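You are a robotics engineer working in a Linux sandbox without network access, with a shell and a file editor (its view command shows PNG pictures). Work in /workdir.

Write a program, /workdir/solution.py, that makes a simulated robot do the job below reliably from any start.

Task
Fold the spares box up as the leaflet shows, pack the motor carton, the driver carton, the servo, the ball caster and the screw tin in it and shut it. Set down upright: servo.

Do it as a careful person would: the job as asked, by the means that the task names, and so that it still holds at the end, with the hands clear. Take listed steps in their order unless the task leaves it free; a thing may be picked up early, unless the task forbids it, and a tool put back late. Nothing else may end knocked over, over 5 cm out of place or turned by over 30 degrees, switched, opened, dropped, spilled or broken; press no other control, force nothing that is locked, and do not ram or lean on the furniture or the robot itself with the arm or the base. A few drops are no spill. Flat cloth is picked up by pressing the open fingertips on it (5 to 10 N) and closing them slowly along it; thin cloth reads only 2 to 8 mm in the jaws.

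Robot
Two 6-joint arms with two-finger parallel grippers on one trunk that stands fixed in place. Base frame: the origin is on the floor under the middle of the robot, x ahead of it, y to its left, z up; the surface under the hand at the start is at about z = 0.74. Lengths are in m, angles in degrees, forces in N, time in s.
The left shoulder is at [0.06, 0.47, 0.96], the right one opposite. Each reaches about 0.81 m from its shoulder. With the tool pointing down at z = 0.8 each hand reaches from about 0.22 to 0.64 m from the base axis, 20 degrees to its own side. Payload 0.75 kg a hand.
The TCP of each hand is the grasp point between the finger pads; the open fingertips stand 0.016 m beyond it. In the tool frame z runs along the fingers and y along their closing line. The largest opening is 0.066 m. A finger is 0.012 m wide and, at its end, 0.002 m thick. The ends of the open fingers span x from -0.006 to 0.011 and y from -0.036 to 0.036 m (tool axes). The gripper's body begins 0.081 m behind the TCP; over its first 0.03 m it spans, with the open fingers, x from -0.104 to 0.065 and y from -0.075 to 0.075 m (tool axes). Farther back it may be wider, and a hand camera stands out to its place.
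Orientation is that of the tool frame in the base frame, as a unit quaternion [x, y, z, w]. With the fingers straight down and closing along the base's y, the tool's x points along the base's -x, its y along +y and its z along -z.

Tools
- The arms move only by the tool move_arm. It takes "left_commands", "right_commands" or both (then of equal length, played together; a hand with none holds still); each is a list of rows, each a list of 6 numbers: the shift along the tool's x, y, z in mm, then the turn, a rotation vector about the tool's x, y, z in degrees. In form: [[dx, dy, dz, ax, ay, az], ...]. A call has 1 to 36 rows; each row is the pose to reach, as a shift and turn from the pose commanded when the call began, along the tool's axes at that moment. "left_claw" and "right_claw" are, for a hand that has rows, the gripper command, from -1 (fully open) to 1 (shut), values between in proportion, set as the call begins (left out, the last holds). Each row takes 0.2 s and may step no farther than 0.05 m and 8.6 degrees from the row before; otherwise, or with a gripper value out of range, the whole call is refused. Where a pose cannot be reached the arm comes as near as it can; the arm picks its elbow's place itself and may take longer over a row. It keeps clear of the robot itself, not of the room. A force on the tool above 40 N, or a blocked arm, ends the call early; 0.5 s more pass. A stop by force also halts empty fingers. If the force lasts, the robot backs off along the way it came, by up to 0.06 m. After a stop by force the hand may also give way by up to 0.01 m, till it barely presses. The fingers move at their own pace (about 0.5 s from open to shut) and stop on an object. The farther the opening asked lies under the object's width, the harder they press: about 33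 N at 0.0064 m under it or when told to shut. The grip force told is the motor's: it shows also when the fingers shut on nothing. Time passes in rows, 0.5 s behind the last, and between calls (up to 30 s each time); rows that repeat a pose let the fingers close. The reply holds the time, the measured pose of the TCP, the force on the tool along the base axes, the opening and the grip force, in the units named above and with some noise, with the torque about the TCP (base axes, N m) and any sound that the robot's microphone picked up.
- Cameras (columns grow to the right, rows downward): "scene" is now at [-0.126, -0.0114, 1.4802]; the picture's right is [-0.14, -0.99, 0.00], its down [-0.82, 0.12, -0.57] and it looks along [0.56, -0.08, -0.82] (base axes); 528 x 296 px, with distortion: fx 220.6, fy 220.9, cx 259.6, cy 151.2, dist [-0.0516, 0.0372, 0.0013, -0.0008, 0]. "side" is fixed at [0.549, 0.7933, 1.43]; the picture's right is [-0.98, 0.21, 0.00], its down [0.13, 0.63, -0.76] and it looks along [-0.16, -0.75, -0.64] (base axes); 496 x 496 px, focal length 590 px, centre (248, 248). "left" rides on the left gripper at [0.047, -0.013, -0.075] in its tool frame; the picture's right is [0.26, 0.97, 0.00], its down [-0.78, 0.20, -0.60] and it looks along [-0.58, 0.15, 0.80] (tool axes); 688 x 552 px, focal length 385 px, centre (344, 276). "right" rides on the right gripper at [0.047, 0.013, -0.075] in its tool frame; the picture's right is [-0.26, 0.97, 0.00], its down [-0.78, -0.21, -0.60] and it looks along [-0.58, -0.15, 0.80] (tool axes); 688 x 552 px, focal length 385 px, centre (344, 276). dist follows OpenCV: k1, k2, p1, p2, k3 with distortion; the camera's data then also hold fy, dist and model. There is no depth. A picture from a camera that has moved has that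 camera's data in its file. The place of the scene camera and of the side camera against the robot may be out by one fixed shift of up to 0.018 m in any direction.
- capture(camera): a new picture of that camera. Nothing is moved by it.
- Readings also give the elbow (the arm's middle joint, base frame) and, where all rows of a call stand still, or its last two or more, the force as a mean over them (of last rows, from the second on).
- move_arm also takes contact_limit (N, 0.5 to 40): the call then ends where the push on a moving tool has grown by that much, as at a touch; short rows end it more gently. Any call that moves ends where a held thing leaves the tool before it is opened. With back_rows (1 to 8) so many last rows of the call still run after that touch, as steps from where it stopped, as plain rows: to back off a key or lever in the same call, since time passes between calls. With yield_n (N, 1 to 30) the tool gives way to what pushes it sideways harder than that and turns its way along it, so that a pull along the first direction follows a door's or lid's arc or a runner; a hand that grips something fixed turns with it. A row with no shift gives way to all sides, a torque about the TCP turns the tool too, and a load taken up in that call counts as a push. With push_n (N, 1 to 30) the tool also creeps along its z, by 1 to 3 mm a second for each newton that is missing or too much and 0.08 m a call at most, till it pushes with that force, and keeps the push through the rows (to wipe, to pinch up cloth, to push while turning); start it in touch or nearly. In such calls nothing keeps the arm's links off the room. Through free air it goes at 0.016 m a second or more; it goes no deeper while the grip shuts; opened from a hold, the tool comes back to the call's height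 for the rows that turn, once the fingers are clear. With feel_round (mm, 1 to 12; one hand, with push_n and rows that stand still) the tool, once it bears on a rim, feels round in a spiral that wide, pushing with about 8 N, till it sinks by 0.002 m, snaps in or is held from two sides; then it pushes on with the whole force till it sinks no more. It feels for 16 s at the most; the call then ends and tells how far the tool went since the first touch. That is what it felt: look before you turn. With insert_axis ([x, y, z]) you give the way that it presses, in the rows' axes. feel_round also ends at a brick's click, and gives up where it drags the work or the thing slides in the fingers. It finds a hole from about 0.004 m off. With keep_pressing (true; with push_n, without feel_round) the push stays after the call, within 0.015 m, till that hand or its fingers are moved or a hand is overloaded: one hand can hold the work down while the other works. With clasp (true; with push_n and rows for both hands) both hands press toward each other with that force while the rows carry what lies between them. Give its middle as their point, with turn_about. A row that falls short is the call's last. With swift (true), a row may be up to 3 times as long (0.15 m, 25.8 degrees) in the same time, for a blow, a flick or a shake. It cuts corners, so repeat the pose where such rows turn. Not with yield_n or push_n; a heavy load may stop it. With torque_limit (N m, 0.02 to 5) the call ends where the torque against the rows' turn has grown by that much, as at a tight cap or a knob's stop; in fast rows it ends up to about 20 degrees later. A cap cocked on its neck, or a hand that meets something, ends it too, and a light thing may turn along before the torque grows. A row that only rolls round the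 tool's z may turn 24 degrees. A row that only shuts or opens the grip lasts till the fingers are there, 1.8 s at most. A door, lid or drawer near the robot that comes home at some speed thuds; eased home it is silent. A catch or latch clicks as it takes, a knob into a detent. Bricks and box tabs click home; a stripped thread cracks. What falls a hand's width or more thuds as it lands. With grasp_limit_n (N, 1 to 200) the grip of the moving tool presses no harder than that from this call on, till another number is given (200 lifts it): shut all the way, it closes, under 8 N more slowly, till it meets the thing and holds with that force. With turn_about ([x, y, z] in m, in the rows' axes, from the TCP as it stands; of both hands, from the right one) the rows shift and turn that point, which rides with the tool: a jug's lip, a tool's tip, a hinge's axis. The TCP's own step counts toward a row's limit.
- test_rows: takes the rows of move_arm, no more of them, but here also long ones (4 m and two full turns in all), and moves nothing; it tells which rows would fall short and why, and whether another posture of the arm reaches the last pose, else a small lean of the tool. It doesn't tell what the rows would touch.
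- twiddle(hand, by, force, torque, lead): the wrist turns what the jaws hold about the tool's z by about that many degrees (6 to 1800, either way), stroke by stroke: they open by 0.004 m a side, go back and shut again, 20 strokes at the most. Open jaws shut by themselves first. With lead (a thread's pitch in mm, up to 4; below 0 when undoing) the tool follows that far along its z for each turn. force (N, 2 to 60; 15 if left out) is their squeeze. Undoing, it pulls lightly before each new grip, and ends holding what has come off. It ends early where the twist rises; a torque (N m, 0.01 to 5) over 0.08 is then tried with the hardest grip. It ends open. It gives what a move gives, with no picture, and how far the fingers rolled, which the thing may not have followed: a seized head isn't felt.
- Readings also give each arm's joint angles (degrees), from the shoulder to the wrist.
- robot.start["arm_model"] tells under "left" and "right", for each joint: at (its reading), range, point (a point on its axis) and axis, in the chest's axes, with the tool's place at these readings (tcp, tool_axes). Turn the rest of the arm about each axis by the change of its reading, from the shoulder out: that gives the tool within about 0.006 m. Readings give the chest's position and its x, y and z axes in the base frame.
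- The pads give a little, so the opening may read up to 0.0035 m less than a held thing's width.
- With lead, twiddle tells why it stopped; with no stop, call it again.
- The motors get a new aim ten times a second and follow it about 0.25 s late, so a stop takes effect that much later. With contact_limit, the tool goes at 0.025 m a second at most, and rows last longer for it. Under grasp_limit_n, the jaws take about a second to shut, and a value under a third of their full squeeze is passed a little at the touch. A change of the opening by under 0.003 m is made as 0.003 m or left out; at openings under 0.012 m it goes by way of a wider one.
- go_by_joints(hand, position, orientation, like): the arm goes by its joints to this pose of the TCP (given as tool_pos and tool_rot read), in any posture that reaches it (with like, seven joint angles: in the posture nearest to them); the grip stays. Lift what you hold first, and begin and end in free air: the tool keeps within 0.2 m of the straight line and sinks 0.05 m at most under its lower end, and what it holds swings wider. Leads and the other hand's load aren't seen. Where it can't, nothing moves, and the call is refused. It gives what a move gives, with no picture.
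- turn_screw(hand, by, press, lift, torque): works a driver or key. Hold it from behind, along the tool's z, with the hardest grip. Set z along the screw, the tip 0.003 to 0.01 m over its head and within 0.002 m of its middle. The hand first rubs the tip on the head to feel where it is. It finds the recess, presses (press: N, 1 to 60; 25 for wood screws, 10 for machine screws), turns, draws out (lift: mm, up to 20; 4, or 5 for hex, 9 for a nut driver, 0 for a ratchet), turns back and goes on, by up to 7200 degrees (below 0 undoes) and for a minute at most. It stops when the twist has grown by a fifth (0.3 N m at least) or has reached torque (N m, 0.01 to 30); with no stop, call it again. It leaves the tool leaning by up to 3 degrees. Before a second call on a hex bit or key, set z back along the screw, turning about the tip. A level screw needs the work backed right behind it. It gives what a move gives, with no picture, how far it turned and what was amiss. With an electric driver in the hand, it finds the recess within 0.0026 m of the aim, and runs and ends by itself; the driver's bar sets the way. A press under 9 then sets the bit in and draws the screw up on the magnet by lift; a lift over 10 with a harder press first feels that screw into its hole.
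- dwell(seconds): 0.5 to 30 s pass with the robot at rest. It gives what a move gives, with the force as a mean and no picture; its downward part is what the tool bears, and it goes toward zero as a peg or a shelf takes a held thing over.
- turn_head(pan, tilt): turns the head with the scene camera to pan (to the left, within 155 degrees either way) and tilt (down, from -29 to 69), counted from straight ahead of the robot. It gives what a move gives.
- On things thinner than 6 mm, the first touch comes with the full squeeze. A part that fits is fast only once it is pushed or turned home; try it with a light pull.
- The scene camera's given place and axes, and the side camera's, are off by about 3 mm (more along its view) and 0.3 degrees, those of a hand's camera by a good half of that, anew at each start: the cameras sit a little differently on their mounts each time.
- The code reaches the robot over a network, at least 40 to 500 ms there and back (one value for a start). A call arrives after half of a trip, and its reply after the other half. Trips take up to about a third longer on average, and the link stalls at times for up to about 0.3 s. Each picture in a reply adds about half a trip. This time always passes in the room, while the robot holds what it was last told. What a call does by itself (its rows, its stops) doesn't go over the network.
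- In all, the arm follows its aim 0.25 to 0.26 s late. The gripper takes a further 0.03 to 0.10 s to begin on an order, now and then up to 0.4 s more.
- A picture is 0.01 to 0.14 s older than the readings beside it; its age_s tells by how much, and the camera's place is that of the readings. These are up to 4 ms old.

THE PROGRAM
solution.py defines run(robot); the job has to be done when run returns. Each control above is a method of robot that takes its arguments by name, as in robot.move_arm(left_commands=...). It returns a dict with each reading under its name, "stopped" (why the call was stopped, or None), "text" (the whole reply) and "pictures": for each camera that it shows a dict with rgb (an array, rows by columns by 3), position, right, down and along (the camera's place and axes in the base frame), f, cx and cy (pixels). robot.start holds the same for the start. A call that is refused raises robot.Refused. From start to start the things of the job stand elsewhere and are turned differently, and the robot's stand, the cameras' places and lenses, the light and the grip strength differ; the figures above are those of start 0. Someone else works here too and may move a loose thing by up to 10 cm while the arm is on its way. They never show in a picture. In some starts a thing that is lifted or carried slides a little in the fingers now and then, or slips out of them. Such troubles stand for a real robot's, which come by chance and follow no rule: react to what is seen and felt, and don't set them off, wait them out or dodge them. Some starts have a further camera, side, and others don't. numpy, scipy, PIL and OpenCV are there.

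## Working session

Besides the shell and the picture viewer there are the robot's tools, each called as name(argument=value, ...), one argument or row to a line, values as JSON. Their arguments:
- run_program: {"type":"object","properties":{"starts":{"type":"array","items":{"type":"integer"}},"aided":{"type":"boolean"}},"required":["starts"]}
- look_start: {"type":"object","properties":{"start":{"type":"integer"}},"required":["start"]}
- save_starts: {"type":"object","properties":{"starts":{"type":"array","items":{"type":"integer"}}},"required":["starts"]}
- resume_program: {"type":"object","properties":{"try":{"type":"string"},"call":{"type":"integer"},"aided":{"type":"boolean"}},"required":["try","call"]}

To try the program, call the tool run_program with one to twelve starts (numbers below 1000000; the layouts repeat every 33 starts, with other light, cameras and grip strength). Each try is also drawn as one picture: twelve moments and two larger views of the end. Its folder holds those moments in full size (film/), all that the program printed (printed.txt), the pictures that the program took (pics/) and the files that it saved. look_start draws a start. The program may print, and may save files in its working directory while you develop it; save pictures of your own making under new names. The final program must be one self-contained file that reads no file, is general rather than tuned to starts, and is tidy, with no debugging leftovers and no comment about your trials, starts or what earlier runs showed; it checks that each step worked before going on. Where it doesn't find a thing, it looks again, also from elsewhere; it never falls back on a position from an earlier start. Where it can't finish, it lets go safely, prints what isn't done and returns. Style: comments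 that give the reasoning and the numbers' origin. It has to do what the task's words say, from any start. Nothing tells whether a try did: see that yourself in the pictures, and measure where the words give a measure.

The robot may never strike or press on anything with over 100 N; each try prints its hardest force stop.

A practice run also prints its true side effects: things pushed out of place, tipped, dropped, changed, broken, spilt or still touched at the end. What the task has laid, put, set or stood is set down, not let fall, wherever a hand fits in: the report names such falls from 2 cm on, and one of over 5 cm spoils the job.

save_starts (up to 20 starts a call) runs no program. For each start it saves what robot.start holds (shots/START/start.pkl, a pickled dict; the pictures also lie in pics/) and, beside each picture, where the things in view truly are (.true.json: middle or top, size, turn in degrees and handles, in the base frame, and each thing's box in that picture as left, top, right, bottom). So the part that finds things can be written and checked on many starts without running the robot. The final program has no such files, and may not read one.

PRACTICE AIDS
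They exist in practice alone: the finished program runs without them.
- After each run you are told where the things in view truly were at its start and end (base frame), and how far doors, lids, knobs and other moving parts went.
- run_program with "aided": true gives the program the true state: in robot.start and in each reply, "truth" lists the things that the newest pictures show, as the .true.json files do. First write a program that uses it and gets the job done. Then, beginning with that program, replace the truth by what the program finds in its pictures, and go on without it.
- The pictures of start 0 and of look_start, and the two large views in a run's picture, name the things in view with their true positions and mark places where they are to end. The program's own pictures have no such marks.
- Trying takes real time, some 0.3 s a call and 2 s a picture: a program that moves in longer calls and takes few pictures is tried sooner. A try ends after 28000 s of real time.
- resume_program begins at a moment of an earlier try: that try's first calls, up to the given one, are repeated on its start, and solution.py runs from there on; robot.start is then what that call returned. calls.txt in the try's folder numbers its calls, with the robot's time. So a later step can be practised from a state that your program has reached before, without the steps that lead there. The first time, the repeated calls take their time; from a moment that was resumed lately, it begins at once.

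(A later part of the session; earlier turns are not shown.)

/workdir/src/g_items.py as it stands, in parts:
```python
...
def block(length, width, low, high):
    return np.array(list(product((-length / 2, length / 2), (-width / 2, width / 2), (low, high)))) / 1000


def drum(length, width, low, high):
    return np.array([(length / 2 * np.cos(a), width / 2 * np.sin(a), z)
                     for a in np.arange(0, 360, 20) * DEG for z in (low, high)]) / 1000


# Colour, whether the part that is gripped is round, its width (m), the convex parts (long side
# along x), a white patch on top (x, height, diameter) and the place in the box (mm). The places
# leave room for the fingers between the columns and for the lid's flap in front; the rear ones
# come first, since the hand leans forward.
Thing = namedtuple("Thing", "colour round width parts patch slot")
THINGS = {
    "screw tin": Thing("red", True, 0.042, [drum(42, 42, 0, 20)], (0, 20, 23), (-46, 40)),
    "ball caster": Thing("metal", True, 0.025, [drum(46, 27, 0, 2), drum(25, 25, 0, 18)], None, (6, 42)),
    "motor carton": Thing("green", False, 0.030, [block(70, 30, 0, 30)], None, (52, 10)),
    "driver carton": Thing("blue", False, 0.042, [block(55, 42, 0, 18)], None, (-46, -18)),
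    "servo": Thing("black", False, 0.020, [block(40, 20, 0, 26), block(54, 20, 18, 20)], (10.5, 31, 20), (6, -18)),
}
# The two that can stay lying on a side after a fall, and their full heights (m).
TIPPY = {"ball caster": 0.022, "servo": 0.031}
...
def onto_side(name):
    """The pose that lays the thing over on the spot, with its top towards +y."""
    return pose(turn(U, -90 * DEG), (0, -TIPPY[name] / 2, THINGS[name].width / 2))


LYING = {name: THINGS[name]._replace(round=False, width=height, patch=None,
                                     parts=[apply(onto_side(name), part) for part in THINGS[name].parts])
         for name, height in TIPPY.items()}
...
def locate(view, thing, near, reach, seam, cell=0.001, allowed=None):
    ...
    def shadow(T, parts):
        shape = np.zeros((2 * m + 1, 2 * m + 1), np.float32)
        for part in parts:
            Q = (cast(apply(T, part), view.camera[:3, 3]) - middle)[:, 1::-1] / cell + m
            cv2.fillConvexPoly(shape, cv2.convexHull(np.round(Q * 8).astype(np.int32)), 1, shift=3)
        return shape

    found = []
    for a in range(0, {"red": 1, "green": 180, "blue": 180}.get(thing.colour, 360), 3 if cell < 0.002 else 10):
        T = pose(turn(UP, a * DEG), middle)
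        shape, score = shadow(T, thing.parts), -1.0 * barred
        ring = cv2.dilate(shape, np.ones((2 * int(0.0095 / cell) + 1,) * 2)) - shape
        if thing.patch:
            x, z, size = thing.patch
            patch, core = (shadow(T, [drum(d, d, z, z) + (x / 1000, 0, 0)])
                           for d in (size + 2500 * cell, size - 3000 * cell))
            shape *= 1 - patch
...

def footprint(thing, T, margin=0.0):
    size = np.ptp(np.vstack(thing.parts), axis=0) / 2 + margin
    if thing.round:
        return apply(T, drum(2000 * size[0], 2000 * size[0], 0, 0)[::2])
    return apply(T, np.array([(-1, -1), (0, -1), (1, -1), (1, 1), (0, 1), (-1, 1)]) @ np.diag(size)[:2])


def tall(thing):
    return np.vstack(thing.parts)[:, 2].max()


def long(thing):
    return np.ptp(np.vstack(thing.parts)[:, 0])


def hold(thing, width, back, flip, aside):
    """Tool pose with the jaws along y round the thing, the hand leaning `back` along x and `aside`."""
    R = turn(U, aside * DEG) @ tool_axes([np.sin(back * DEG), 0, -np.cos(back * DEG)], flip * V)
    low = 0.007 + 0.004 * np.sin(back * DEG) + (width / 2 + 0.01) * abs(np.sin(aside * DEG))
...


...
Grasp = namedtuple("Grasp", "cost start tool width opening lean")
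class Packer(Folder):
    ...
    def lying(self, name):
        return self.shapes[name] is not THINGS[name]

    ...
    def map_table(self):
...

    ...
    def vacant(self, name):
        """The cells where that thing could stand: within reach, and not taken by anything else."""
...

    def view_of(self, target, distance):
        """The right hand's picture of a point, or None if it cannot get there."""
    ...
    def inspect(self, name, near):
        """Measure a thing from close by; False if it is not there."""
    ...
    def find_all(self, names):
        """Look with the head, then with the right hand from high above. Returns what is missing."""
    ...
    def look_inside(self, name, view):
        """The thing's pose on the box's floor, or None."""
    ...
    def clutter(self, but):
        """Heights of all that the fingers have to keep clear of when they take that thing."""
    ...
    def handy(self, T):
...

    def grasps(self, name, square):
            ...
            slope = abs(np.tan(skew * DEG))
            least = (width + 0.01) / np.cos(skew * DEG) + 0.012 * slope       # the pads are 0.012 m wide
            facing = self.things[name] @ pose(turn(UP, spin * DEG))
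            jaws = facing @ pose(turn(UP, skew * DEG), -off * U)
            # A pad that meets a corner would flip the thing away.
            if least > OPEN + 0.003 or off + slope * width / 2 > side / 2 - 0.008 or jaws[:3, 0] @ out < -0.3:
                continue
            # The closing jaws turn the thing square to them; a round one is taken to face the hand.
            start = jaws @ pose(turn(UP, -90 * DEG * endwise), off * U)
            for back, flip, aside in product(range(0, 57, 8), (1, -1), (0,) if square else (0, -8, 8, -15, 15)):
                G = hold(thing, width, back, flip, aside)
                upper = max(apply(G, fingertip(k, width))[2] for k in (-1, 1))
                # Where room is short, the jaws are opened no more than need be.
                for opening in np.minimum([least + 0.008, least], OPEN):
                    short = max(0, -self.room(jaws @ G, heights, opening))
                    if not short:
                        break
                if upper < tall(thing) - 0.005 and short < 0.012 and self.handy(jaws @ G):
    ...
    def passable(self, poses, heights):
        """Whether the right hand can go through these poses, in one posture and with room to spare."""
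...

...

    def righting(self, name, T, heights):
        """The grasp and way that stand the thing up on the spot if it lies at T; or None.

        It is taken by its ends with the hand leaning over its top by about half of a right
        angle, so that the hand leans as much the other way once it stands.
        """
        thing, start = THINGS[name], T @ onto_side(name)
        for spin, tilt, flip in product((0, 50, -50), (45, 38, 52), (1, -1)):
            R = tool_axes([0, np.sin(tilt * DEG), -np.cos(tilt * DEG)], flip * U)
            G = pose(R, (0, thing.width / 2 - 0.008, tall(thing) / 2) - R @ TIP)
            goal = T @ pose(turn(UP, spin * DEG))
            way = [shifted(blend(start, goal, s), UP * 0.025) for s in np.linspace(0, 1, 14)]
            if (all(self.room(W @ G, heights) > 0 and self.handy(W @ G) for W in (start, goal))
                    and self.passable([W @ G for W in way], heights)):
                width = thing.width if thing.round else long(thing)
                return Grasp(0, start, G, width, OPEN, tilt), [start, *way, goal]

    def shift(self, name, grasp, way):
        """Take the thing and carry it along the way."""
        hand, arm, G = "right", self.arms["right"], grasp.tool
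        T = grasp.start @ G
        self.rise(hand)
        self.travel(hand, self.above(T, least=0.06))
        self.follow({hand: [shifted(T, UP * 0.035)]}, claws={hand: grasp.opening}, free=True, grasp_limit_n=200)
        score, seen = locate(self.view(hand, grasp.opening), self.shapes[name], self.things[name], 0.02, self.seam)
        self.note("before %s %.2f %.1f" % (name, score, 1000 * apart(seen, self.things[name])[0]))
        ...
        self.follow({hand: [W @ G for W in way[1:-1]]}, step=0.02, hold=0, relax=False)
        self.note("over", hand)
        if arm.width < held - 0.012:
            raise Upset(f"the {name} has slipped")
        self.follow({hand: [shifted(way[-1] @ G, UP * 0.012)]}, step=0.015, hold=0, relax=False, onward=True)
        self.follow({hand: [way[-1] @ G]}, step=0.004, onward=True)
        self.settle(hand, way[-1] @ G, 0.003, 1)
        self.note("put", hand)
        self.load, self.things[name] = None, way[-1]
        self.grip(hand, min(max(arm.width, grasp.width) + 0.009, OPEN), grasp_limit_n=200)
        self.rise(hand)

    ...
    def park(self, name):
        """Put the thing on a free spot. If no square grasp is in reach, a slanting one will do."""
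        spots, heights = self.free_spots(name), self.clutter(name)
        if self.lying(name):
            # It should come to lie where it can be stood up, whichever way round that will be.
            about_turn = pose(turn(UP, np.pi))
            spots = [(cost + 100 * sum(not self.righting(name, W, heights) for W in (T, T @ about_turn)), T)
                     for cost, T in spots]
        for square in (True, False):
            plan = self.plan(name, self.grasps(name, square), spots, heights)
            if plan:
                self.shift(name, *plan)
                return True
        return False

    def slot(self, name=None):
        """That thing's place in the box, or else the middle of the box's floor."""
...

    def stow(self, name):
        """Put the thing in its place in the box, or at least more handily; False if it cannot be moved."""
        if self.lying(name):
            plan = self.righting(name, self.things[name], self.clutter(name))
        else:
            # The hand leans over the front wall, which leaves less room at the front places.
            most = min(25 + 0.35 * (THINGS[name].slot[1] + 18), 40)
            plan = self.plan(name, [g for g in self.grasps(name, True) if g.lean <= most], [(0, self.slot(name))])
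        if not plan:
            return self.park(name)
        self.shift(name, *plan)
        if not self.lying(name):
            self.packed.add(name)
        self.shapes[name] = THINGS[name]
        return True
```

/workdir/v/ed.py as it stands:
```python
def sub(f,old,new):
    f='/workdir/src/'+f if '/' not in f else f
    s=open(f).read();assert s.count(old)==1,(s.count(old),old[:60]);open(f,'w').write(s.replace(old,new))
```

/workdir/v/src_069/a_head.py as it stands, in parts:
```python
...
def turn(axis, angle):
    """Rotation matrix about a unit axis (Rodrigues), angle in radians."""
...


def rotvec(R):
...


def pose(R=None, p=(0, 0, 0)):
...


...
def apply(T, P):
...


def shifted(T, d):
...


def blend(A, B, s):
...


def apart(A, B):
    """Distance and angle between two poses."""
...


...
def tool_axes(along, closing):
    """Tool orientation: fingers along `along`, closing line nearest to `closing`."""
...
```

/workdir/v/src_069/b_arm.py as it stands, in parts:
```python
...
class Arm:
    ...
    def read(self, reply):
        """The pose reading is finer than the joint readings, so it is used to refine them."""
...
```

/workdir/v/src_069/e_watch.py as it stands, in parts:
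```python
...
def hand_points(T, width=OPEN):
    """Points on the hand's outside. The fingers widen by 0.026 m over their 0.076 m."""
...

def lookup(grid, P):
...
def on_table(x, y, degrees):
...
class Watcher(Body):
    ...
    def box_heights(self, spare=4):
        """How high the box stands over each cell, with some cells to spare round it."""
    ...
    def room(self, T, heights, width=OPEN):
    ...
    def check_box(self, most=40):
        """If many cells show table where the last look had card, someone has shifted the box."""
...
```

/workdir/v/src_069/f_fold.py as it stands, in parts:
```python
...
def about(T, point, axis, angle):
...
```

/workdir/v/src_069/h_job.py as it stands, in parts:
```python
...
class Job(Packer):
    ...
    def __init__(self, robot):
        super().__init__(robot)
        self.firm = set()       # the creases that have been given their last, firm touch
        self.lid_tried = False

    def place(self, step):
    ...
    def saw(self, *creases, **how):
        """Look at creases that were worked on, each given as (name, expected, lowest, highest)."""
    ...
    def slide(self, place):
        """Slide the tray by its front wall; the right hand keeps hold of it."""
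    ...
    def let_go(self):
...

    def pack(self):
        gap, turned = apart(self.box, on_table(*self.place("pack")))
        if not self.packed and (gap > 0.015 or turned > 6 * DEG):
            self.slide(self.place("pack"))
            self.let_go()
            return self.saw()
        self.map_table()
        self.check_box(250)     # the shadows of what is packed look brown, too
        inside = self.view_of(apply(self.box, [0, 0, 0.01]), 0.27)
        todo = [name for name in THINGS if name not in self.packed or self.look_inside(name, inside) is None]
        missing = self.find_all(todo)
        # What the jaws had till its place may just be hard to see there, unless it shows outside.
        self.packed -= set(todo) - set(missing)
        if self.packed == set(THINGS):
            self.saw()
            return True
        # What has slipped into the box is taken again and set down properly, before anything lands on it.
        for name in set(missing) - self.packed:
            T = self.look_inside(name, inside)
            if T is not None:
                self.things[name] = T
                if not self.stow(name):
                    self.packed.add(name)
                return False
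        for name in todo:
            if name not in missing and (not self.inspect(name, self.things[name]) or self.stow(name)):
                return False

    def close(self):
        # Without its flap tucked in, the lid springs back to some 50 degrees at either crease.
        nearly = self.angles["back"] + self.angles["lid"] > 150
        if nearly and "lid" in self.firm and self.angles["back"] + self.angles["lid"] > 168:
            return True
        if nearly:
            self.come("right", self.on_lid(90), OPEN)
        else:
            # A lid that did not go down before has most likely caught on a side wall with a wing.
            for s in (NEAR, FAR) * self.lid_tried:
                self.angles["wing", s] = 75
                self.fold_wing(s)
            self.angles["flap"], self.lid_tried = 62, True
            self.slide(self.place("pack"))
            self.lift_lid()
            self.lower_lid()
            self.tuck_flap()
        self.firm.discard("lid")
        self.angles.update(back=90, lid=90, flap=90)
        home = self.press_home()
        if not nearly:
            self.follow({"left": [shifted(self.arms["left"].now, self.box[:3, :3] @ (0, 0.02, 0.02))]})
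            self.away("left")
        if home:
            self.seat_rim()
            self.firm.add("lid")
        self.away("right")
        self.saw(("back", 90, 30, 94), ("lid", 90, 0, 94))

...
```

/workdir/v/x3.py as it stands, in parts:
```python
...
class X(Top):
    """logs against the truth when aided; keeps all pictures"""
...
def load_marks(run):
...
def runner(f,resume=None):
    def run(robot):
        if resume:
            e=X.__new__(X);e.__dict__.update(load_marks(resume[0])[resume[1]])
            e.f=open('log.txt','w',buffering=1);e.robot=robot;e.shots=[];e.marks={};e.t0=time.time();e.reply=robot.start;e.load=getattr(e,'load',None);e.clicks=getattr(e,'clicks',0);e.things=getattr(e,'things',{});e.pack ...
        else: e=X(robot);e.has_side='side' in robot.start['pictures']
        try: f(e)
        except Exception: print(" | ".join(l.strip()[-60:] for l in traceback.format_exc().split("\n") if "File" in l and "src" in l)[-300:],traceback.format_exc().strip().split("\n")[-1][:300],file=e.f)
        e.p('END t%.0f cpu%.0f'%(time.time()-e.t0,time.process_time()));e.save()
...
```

```bash
cd /workdir/v; cat > e.py <<'E'
from ed import sub
sub('g_items.py','''# Colour, whether the part that is gripped is round, its width (m), the convex parts (long side
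# along x), a white patch on top (x, height, diameter) and the place in the box (mm). The places
# leave room for the fingers between the columns and for the lid's flap in front; the rear ones
# come first, since the hand leans forward.
Thing = namedtuple("Thing", "colour round width parts patch slot")
THINGS = {
    "screw tin": Thing("red", True, 0.042, [drum(42, 42, 0, 20)], (0, 20, 23), (-46, 40)),
    "ball caster": Thing("metal", True, 0.025, [drum(46, 27, 0, 2), drum(25, 25, 0, 18)], None, (6, 42)),
    "motor carton": Thing("green", False, 0.030, [block(70, 30, 0, 30)], None, (52, 10)),
    "driver carton": Thing("blue", False, 0.042, [block(55, 42, 0, 18)], None, (-46, -18)),
    "servo": Thing("black", False, 0.020, [block(40, 20, 0, 26), block(54, 20, 18, 20)], (10.5, 31, 20), (6, -18)),
}
''','''# Colour, the turn after which it looks the same, whether the part that is gripped is round, its
# width (m), the convex parts (long side along x), a white patch on top (x, height, diameter) and
# the place in the box (mm). The places leave room for the fingers between the columns and for
# the lid's flap in front; the rear ones come first, since the hand leans forward.
Thing = namedtuple("Thing", "colour period round width parts patch slot")
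THINGS = {
    "screw tin": Thing("red", 1, True, 0.042, [drum(42, 42, 0, 20)], (0, 20, 23), (-46, 40)),
    "ball caster": Thing("metal", 180, True, 0.025, [drum(46, 27, 0, 2), drum(25, 25, 0, 18)], None, (6, 42)),
    "motor carton": Thing("green", 180, False, 0.030, [block(70, 30, 0, 30)], None, (52, 10)),
    "driver carton": Thing("blue", 180, False, 0.042, [block(55, 42, 0, 18)], None, (-46, -18)),
    "servo": Thing("black", 360, False, 0.020, [block(40, 20, 0, 26), block(54, 20, 18, 20)], (10.5, 31, 20), (6, -18)),
}
''')
sub('g_items.py','_replace(round=False,','_replace(period=360, round=False,')
sub('g_items.py','''range(0, {"red": 1, "green": 180, "blue": 180}.get(thing.colour, 360), 3''','range(0, thing.period, 3')
E
python e.py
sed -i "s/e.lid_tried=getattr(e,'lid_tried',False)/e.lid_tried=getattr(e,'lid_tried',False);e.shapes={n:LYING[n] if n in LYING and getattr(e,'shapes',THINGS)[n].period==360 and getattr(e,'shapes',THINGS)[n].patch is None else THINGS[n] for n in THINGS}/" x3.py
cat > t_right.py <<'E'
"""dry run: a lying thing anywhere -> packed"""
from x3 import *
import time
run=sys.argv[1];M=load_marks(run);n=sorted(M)[-2];rng=np.random.default_rng(int(sys.argv[2]))
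e=X.__new__(X);e.__dict__.update(M[n]);e.f=open('/dev/null','w')
first=M[sorted(M)[-3]]['things']
def shift(name,g,way):
    global o
    o+=' %s(%.2f,%.2f)'%('R%.0f'%g.lean if abs(way[0][2,2])<.5 else 'P' if way[-1][2,3]<TABLE+.001 else 'S',*way[-1][:2,3]);
    T=way[-1]
    if e.lying(name) and abs(way[0][2,2])>.5: T=way[-1]@inv(way[0])@e.things[name]
    e.things[name]=T
e.shift=shift
for k in range(int(sys.argv[3])):
    name=('servo','ball caster')[k%2];e.shapes=dict(THINGS);e.shapes[name]=LYING[name]
    e.packed={'screw tin'} if k%2 else set(THINGS)-{'servo'}
    e.things={n:e.slot(n) if n in e.packed else first[n] for n in THINGS}
    e.plain[:]=e.plain
    while True:
        T=on_table(rng.uniform(.28,.65),rng.uniform(e.seam,0.0),rng.uniform(0,360));e.things[name]=T
        if lookup(e.vacant(name)&(e.box_heights(3)==0),footprint(e.shapes[name],T)).all(): break
    o='%s (%.2f %.2f %.0f)'%(name[:4],*T[:2,3],rotvec(T)[2]/DEG);t=time.time()
    for _ in range(6):
        if not e.stow(name): o+=' STUCK';break
        if name in e.packed: break
    print(o,'' if name in e.packed else 'FAIL','%.0fs'%(time.time()-t),flush=True)
E
(python t_right.py 069_start150 1 14 > /tmp/a.txt 2>&1 &) ; timeout 500 python t_right.py 069_start141 2 14; sleep 5; echo; cat /tmp/a.txt
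```

```text
serv (0.52 -0.06 54) P(0.53,-0.14) P(0.53,-0.14) P(0.53,-0.14) P(0.53,-0.14) P(0.53,-0.14) P(0.53,-0.14) FAIL 144s
ball (0.51 -0.00 -114) P(0.58,-0.06) P(0.58,-0.06) P(0.58,-0.06) P(0.58,-0.06) P(0.58,-0.06) P(0.58,-0.06) FAIL 51s
serv (0.54 -0.12 38) P(0.53,-0.14) P(0.53,-0.14) P(0.53,-0.14) P(0.53,-0.14) P(0.53,-0.14) P(0.53,-0.14) FAIL 137s
ball (0.59 -0.05 146) P(0.47,-0.15) P(0.58,-0.06) P(0.58,-0.06) P(0.58,-0.06) P(0.58,-0.06) P(0.58,-0.06) FAIL 59s

serv (0.63 -0.12 152) P(0.39,-0.16) R38(0.39,-0.16) S(0.37,-0.02)  24s
ball (0.59 -0.10 -162) P(0.33,-0.15) P(0.33,-0.15) P(0.33,-0.15) P(0.33,-0.15) P(0.33,-0.15) P(0.33,-0.15) FAIL 78s
serv (0.45 -0.15 145) P(0.48,-0.16) R38(0.48,-0.16) S(0.37,-0.02)  14s
ball (0.36 -0.13 -90) P(0.33,-0.15) P(0.33,-0.15) P(0.33,-0.15) P(0.33,-0.15) P(0.33,-0.15) P(0.33,-0.15) FAIL 77s
serv (0.64 -0.05 -165) P(0.50,-0.15) P(0.47,-0.16) R38(0.47,-0.16) S(0.37,-0.02)  31s
ball (0.57 -0.07 -30) P(0.31,-0.18) R52(0.31,-0.18) S(0.37,0.04)  25s
serv (0.50 -0.13 -58) P(0.46,-0.16) R38(0.46,-0.16) S(0.37,-0.02)  14s
ball (0.57 -0.14 -71) P(0.57,-0.13) P(0.57,-0.13) P(0.57,-0.13) P(0.57,-0.13) P(0.57,-0.13) P(0.57,-0.13) FAIL 98s
serv (0.35 -0.16 -52) P(0.32,-0.16) R52(0.32,-0.16) S(0.37,-0.02)  12s
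ball (0.55 -0.03 101) P(0.31,-0.18) R38(0.31,-0.18) S(0.37,0.04)  23s
serv (0.64 -0.14 174) P(0.54,-0.15) P(0.39,-0.16) R38(0.39,-0.16) S(0.37,-0.02)  32s
```

```bash
cd /workdir/v; cat > t_right2.py <<'E'
from x3 import *
run=sys.argv[1];M=load_marks(run);n=sorted(M)[-2]
e=X.__new__(X);e.__dict__.update(M[n]);e.f=open('/dev/null','w');name='servo'
e.shapes=dict(THINGS);e.shapes[name]=LYING[name];e.things={name:on_table(.5,-.1,0)};H=e.clutter(name);print(e.seam)
thing=THINGS[name]
def G(tilt,flip):
    R=tool_axes([0,np.sin(tilt*DEG),-np.cos(tilt*DEG)],flip*U);return pose(R,(0,thing.width/2-0.008,tall(thing)/2)-R@TIP)
for tilt in (38,45,52):
  for flip in (1,-1):
    T=on_table(.5,-.1,0);print(tilt,flip,[round(1000*(hand_points(W@G(tilt,flip))[-len(HULL):,2].min()-TABLE)) for W in (T@onto_side(name),T)])
for x,y in ((.32,-.13),(.4,-.13),(.48,-.13),(.54,-.12),(.54,-.05),(.58,-.05),(.52,-.25),(.6,-.2)):
    o='%.2f %.2f '%(x,y)
    for part in (0,1):
      for tilt,flip in ((38,1),(52,-1),(38,-1),(52,1)):
        g=G(tilt,flip)
        if min(hand_points(W@g)[-len(HULL):,2].min() for W in (T@onto_side(name),T))<TABLE+.015: continue
        for yaw in range(0,360,30):
            W=on_table(x,y,yaw);W=(W@onto_side(name) if part==0 else W)@g
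            o+='#' if e.handy(W) and e.room(W,H)>0 else 'c' if e.handy(W) else '.'
        o+=' '
      o+='| '
    print(o)
E
python t_right2.py 069_start141
```

```text
-0.12999999999999967
38 1 [19, 24]
38 -1 [-22, 50]
45 1 [32, 3]
45 -1 [-2, 37]
52 1 [45, -17]
52 -1 [19, 24]
0.32 -0.13 ccccc.cccc.. ccccc.#ccccc | ##ccccccccc. ##cc..ccccc. | 
0.40 -0.13 .cccc#ccc... .ccc..#cc... | ##cc...ccc.. ##c....cccc# | 
0.48 -0.13 ..cccccc.... .ccc.c#c.... | ##.....ccc.# ##......ccc# | 
0.54 -0.12 ..cc.cc..... ..cc.cc..... | #.......cc.# #.......cc.# | 
0.54 -0.05 ...c.c#..... ...ccc#..... | #........ccc #........c.c | 
0.58 -0.05 ...c.c...... ...c#c...... | .........c## .........c.c | 
0.52 -0.25 .ccc.ccc.... cccc.ccc.... | cc....cccc.c cc.....ccc.c | 
0.60 -0.20 ..cc.cc..... ..cc.cc..... | c.......cc.c c.......cc.c | 
```

```bash
cd /workdir/v; cat > t_right2.py <<'E'
from x3 import *
run=sys.argv[1];M=load_marks(run);n=sorted(M)[-2]
e=X.__new__(X);e.__dict__.update(M[n]);e.f=open('/dev/null','w');name='servo'
e.shapes=dict(THINGS);e.shapes[name]=LYING[name];e.things={name:on_table(.5,-.1,0)};H=e.clutter(name);print(e.seam)
thing=THINGS[name];left=int(sys.argv[2])
def G(tilt,flip):
    R=tool_axes([0,np.sin(tilt*DEG),-np.cos(tilt*DEG)],flip*U);return pose(R,(0,-0.002,0.7*tall(thing))+R[:,2]*(thing.width/2-0.0055)/R[1,2]-R@TIP)
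edge=np.array([0,thing.width/2,0]);L=about(np.eye(4),edge,U,-left)
C=((45,-1),(51,-1),(60,1),(66,1))
for tilt,flip in C:
    T=on_table(.5,-.1,0);print(tilt,flip,[round(1000*(hand_points(W@G(tilt,flip))[-len(HULL):,2].min()-TABLE)) for W in (T@onto_side(name),T@L)])
for x,y in ((.32,-.13),(.4,-.13),(.48,-.13),(.54,-.12),(.54,-.05),(.58,-.05),(.52,-.25),(.6,-.2)):
    o='%.2f %.2f '%(x,y)
    for part in (0,1):
      for tilt,flip in C:
        g=G(tilt,flip)
        for yaw in range(0,360,30):
            W=on_table(x,y,yaw);W=(W@onto_side(name) if part==0 else W@L)@g
            o+='#' if e.handy(W) and e.room(W,H)>0 else 'c' if e.handy(W) else '.'
        o+=' '
      o+='| '
    print(o)
E
python t_right2.py 069_start141 22
```

```text
-0.12999999999999967
45 -1 [-2, 79]
51 -1 [15, 69]
60 1 [59, 28]
66 1 [69, 11]
0.32 -0.13 ............ ccccc.#ccccc cccc..##ccc. #cccc.##ccc. | #cccc.#cccc. #cccc.#ccc.. ##ccccccccc. ............ | 
0.40 -0.13 ............ .ccc..#cc... cccc..##cccc #cccc###cccc | #ccccc#ccccc #ccccc#ccc.. ##cc..cccc.. ............ | 
0.48 -0.13 ............ .ccc.c#c.... .#cc.####... .#ccc####... | ###...###ccc ###....##ccc ##.....ccc.# ............ | 
0.54 -0.12 ............ ..cc.cc..... ..#####..... ..######.... | ##......#### ##......#### #.......cc.# ............ | 
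0.54 -0.05 ............ ...cccc..... ...####..... ...####..... | #........### #........### #........c#c ............ | 
0.58 -0.05 ............ ...c#c...... ....##...... ....##...... | ............ ..........## .........c## ............ | 
0.52 -0.25 ............ .ccc.ccc.... cccc.cccc... cccccccccc.c | cccc.c#ccccc cccc.c#ccc.c cc....#ccc.c ............ | 
0.60 -0.20 ............ ..cc.cc..... ..ccccc..... ..cccc#..... | c.......cc#c c.......cc#c c.......cc.c ............ | 
```

```bash
cd /workdir/v; sed -i 's/^C=.*/C=((48,1),(55,1),(61,-1),(67,-1))/' t_right2.py; python t_right2.py 069_start141 22
```

```text
-0.12999999999999967
48 1 [37, 61]
55 1 [50, 42]
61 -1 [44, 53]
67 -1 [61, 42]
0.32 -0.13 ccccc.##ccc. ccccc.##ccc. cccc..##cccc ccccc.##cccc | ##cccc#cccc. ##ccccccccc. ##ccc.#cccc. ##ccc.ccccc. | 
0.40 -0.13 .ccc..##c... cccc..##cc.. cccc..##cccc ccccc###cccc | ##cccc#cccc# ##cc..cccc.. ##cc..#ccc.. ##c....cccc# | 
0.48 -0.13 .ccc.###.... .#cc.###.... .ccc.####... .#ccc####... | ###....##cc# ##.....#cc.# ##.....##c.# ##.....ccc.# | 
0.54 -0.12 ..cc.##..... ..##.##..... ..cc###..... ..##.###.... | ##......#### #.......cc## #.......##.# #.......cc.# | 
0.54 -0.05 ...c.c#..... ...##c#..... ...ccc#..... ...##c#..... | #........### #........c## #........### #........c.c | 
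0.58 -0.05 ...###...... ...###...... ...c##...... ....##...... | ..........## .........c## .........### .........#.# | 
0.52 -0.25 .ccc.ccc.... cccc.cccc... cccc.cccc... cccccccccc.c | cccc.c#ccccc ccc...#ccc.c ccc...#ccc.c cc.....ccc.c | 
0.60 -0.20 ..cc.cc..... ..cc.cc..... ..cc.cc..... ..cc.cc..... | c.......cc.c c.......cc#c c.......cc.c c.......cc.c | 
```

```bash
cd /workdir/v; cat > e.py <<'E'
from ed import sub
import re
s=open('/workdir/src/g_items.py').read()
a=s.index('    def righting(');b=s.index('    def shift(')
s=s[:a]+'''    def righting(self, name, T, heights):
        """The grasp and way that stand the thing up on the spot if it lies at T; or None.

        It is taken by its ends, with the hand leaning over its top. The table leaves the hand
        room for 68 degrees, and from there the thing rocks onto its foot: its weight is over
        that from 55 degrees on.
        """
        thing, start = THINGS[name], T @ onto_side(name)
        for tilt, flip in ((55, 1), (48, 1), (61, -1), (67, -1)):
            R = tool_axes([0, np.sin(tilt * DEG), -np.cos(tilt * DEG)], flip * U)
            # The pads cross the servo's flange, or the caster's cup, and end 7.5 mm over the table.
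            G = pose(R, (0, -0.002, 0.7 * tall(thing)) + R[:, 2] * (thing.width / 2 - 0.0055) / R[1, 2] - R @ TIP)
            if self.room(start @ G, heights) < 0 or not self.handy(start @ G):
                continue
            for spin in (0, 30, -30, 60, -60, 120, -120, 160, -160):
                poses = [T @ pose(turn(UP, s * spin * DEG), UP * 0.025)
                         @ about(onto_side(name), apply(onto_side(name), V * thing.width / 2), U, s * 68)
                         for s in np.linspace(0, 1, 12 + abs(spin) // 10)]
                goal = shifted(poses[-1], -UP * 0.025)
                if (self.room(goal @ G, heights) > 0 and self.handy(goal @ G)
                        and self.passable([W @ G for W in poses], heights)):
                    width = thing.width if thing.round else long(thing)
                    return Grasp(0, start, G, width, OPEN, tilt), [start, *poses, goal]

'''+s[b:]
open('/workdir/src/g_items.py','w').write(s)
sub('g_items.py','''            start = jaws @ pose(turn(UP, -90 * DEG * endwise), off * U)
''','''            start = jaws @ pose(turn(UP, -DEG * (spin if self.lying(name) else 90 * endwise)), off * U)
''')
sub('g_items.py','''            # It should come to lie where it can be stood up, whichever way round that will be.
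            about_turn = pose(turn(UP, np.pi))
            spots = [(cost + 100 * sum(not self.righting(name, W, heights) for W in (T, T @ about_turn)), T)
                     for cost, T in spots]
''','''            # Best is a spot where it can be stood up, which is with its top away from the box.
            turned = ((cost, T @ pose(turn(UP, np.pi))) for cost, T in sorted(spots, key=lambda s: s[0]))
            good = list(islice((s for s in turned if self.righting(name, s[1], heights)), 8))
            spots = good + [(cost + 100, T @ pose(turn(UP, a * DEG))) for cost, T in good for a in (90, -90)]
''')
sub('g_items.py','''        self.load, self.things[name] = None, way[-1]
''','''        self.load, self.things[name] = None, level(way[-1])
''')
sub('g_items.py','''def footprint(''','''def level(T):
    """The pose in which a thing comes to rest that is let go at T, tilted about its x."""
    return pose(turn(UP, np.arctan2(T[1, 0], T[0, 0])), np.r_[T[:2, 3], min(T[2, 3], TABLE + CARD / 1000)])


def footprint(''') if 0 else None
sub('g_items.py','level(way[-1])','way[-1]')
sub('g_items.py','''        if not self.lying(name):
            self.packed.add(name)
        self.shapes[name] = THINGS[name]
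''','''        if self.lying(name):
            T = self.things[name]
            self.shapes[name], self.things[name] = THINGS[name], on_table(*T[:2, 3], np.arctan2(T[1, 0], T[0, 0]) / DEG)
        else:
            self.packed.add(name)
''')
E
python e.py; sed -i '/if e.lying(name) and abs/d' t_right.py; sed -i "s/%g.lean if abs(way\[0\]\[2,2\])<.5 else 'P'/%g.lean if abs(way[0][2,2])<.5 else 'P%.0f'%(rotvec(way[-1])[2]\/DEG)/" t_right.py
(timeout 500 python t_right.py 069_start150 1 16 > /tmp/a.txt 2>&1 &) ; timeout 500 python t_right.py 069_start141 2 16; sleep 5; echo; cat /tmp/a.txt
```

```text
serv (0.52 -0.06 54) P180(0.49,-0.14) R48(0.48,-0.12) S(0.36,-0.02)  4s
ball (0.51 -0.00 -114) P-158(0.47,-0.15) R61(0.47,-0.17) S(0.36,0.04)  5s
serv (0.54 -0.12 38) P180(0.53,-0.14) R48(0.51,-0.12) S(0.36,-0.02)  4s
ball (0.59 -0.05 146) P-158(0.47,-0.15) R61(0.47,-0.17) S(0.36,0.04)  16s
serv (0.59 -0.07 -111) P180(0.53,-0.14) R48(0.51,-0.12) S(0.36,-0.02)  6s
ball (0.32 -0.12 -107) P-158(0.45,-0.15) R61(0.45,-0.17) S(0.36,0.04)  4s
serv (0.56 -0.08 71) P180(0.49,-0.14) R48(0.48,-0.12) S(0.36,-0.02)  5s
ball (0.32 -0.13 -60) P-158(0.45,-0.15) R61(0.45,-0.17) S(0.36,0.04)  5s
serv (0.51 -0.06 -23) P180(0.52,-0.14) R48(0.51,-0.12) S(0.36,-0.02)  4s
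ball (0.56 -0.06 -138) P-158(0.47,-0.15) R61(0.47,-0.17) S(0.36,0.04)  4s
serv (0.53 -0.06 15) P180(0.49,-0.14) R48(0.48,-0.12) S(0.36,-0.02)  4s
ball (0.64 -0.07 115) P-158(0.47,-0.15) R61(0.47,-0.17) S(0.36,0.04)  16s
serv (0.47 -0.13 53) P180(0.47,-0.14) R48(0.46,-0.12) P0(0.47,-0.14) S(0.36,-0.02)  6s
ball (0.51 -0.09 -33) P-158(0.47,-0.15) R61(0.47,-0.17) S(0.36,0.04)  5s
serv (0.64 -0.12 75) P90(0.53,-0.14) R55(0.51,-0.16) S(0.36,-0.02)  5s
ball (0.61 -0.02 -74) P-68(0.47,-0.15) P-158(0.47,-0.15) R61(0.47,-0.17) S(0.36,0.04)  21s

serv (0.63 -0.12 152) P-158(0.54,-0.15) R55(0.52,-0.15) S(0.37,-0.02)  9s
ball (0.59 -0.10 -162) P-158(0.30,-0.15) R55(0.32,-0.15) S(0.37,0.04)  6s
serv (0.45 -0.15 145) P180(0.45,-0.15) R55(0.47,-0.16) S(0.37,-0.02)  2s
ball (0.36 -0.13 -90) P-158(0.30,-0.15) R55(0.32,-0.15) S(0.37,0.04)  4s
serv (0.64 -0.05 -165) P180(0.54,-0.14) R48(0.52,-0.13) S(0.37,-0.02)  8s
ball (0.57 -0.07 -30) P-158(0.30,-0.15) R55(0.32,-0.15) S(0.37,0.04)  16s
serv (0.50 -0.13 -58) P-158(0.53,-0.15) R55(0.51,-0.15) S(0.37,-0.02)  2s
ball (0.57 -0.14 -71) P-158(0.30,-0.15) R55(0.32,-0.15) S(0.37,0.04)  16s
serv (0.35 -0.16 -52) P180(0.35,-0.15) R55(0.38,-0.16) S(0.37,-0.02)  2s
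ball (0.55 -0.03 101) P-158(0.30,-0.15) R55(0.32,-0.15) S(0.37,0.04)  15s
serv (0.64 -0.14 174) P-158(0.54,-0.15) R55(0.52,-0.15) S(0.37,-0.02)  2s
ball (0.59 -0.16 -63) P-158(0.30,-0.15) R55(0.32,-0.15) S(0.37,0.04)  16s
serv (0.54 -0.14 143) R55(0.53,-0.16) S(0.37,-0.02)  0s
ball (0.28 -0.13 152) P180(0.32,-0.14) R55(0.34,-0.15) S(0.37,0.04)  4s
serv (0.55 -0.06 155) P-158(0.54,-0.15) R55(0.52,-0.15) S(0.37,-0.02)  8s
```

```bash
cd /workdir/v; cat > e.py <<'E'
from ed import sub
sub('g_items.py','''                poses = [T @ pose(turn(UP, s * spin * DEG), UP * 0.025)
                         @ about(onto_side(name), apply(onto_side(name), V * thing.width / 2), U, s * 68)
''','''                poses = [T @ pose(turn(UP, s * spin * DEG), UP * 0.025) @ blend(onto_side(name), on_edge, s)
''')
sub('g_items.py','''        thing, start = THINGS[name], T @ onto_side(name)
''','''        thing, start = THINGS[name], T @ onto_side(name)
        on_edge = about(np.eye(4), V * thing.width / 2, U, 68 - 90)
''')
sub('g_items.py','''for cost, T in good for a in (90, -90)]
''','''for cost, T in good for a in (90, -90)] or spots
''')
sub('g_items.py','''        self.shift(name, *plan)
        if self.lying(name):
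            T = self.things[name]
            self.shapes[name], self.things[name] = THINGS[name], on_table(*T[:2, 3], np.arctan2(T[1, 0], T[0, 0]) / DEG)
''','''        spot = self.things[name]
        self.shift(name, *plan)
        if self.lying(name):
            self.shapes[name], self.things[name] = THINGS[name], spot
''')
s=open('/workdir/src/h_job.py').read()
a=s.index('    def pack(');b=s.index('    def close(')
s=s[:a]+'''    def pack(self):
        place = np.add(self.place("pack"), (0, self.aside, 0))
        gap, turned = apart(self.box, on_table(*place))
        if gap > 0.015 or turned > 6 * DEG:
            self.slide(place)
            self.let_go()
            return self.saw()
        self.map_table()
        self.check_box(250)     # the shadows of what is packed look brown, too
        inside = self.view_of(apply(self.box, [0, 0, 0.01]), 0.27)
        todo = [name for name in THINGS if name not in self.packed or self.look_inside(name, inside) is None]
        if "servo" not in todo and self.lying("servo"):
            self.packed.remove("servo")
            return False
        missing = self.find_all(todo)
        # What the jaws had till its place may just be hard to see there, unless it shows outside.
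        self.packed -= set(todo) - set(missing)
        if self.packed == set(THINGS):
            self.saw()
            return True
        lost = [name for name in missing if name not in self.packed]
        # What has slipped into the box is taken again and set down properly, before anything lands on it.
        for name in lost if self.aside else []:
            T = self.look_inside(name, inside)
            if T is not None:
                self.things[name] = T
                if not self.stow(name) and not (name == "servo" and self.lying(name)):
                    self.packed.add(name)
                return False
        for name in todo if self.aside or not lost else []:
            if name not in missing and (not self.inspect(name, self.things[name]) or self.stow(name)):
                return False
        # What is not to be found or taken may have fallen against the front wall, so the box gives way.
        self.aside = 0.04

'''+s[b:]
open('/workdir/src/h_job.py','w').write(s)
sub('h_job.py','''        self.lid_tried = False
''','''        self.aside = 0.0        # how far the box has been slid aside from the place for packing
        self.lid_tried = False
''')
E
python e.py; sed -i "s/;e.shapes={n:/;e.aside=getattr(e,'aside',0);e.shapes={n:/" x3.py
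cat > t_aside.py <<'E'
from x3 import *
for run in ('069_start141','069_start197'):
  M=load_marks(run);n=sorted(M)[-2];e=X.__new__(X);e.__dict__.update(M[n]);e.f=open('/dev/null','w');e.shapes=dict(THINGS)
  for y in (0,0.03,0.04,0.05):
    e.box=on_table(e.place('pack')[0],y,0);o=''
    for name,t in THINGS.items():
        most=min(25+0.35*(t.slot[1]+18),40)
        o+=' %s%s'%(name[:3],[b for b in range(0,57,8) if b<=most and e.handy(e.slot(name)@hold(t,t.width,b,1,0))])
    print(y,o)
E
python t_aside.py
```

```text
0  scr[0, 8, 16, 24, 32, 40] bal[8, 16, 24, 32, 40] mot[8, 16, 24, 32] dri[0, 8, 16, 24] ser[0, 8, 16, 24]
0.03  scr[8, 16, 24, 32, 40] bal[16, 24, 32, 40] mot[16, 24, 32] dri[0, 8, 16, 24] ser[0, 8, 16, 24]
0.04  scr[8, 16, 24, 32, 40] bal[16, 24, 32, 40] mot[16, 24, 32] dri[0, 8, 16, 24] ser[0, 8, 16, 24]
0.05  scr[8, 16, 24, 32, 40] bal[16, 24, 32, 40] mot[16, 24, 32] dri[0, 8, 16, 24] ser[0, 8, 16, 24]
0  scr[0, 8, 16, 24, 32, 40] bal[8, 16, 24, 32, 40] mot[8, 16, 24, 32] dri[0, 8, 16, 24] ser[0, 8, 16, 24]
0.03  scr[8, 16, 24, 32, 40] bal[16, 24, 32, 40] mot[16, 24, 32] dri[0, 8, 16, 24] ser[0, 8, 16, 24]
0.04  scr[8, 16, 24, 32, 40] bal[16, 24, 32, 40] mot[16, 24, 32] dri[0, 8, 16, 24] ser[0, 8, 16, 24]
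0.05  scr[8, 16, 24, 32, 40] bal[16, 24, 32, 40] mot[24, 32] dri[0, 8, 16, 24] ser[0, 8, 16, 24]
```

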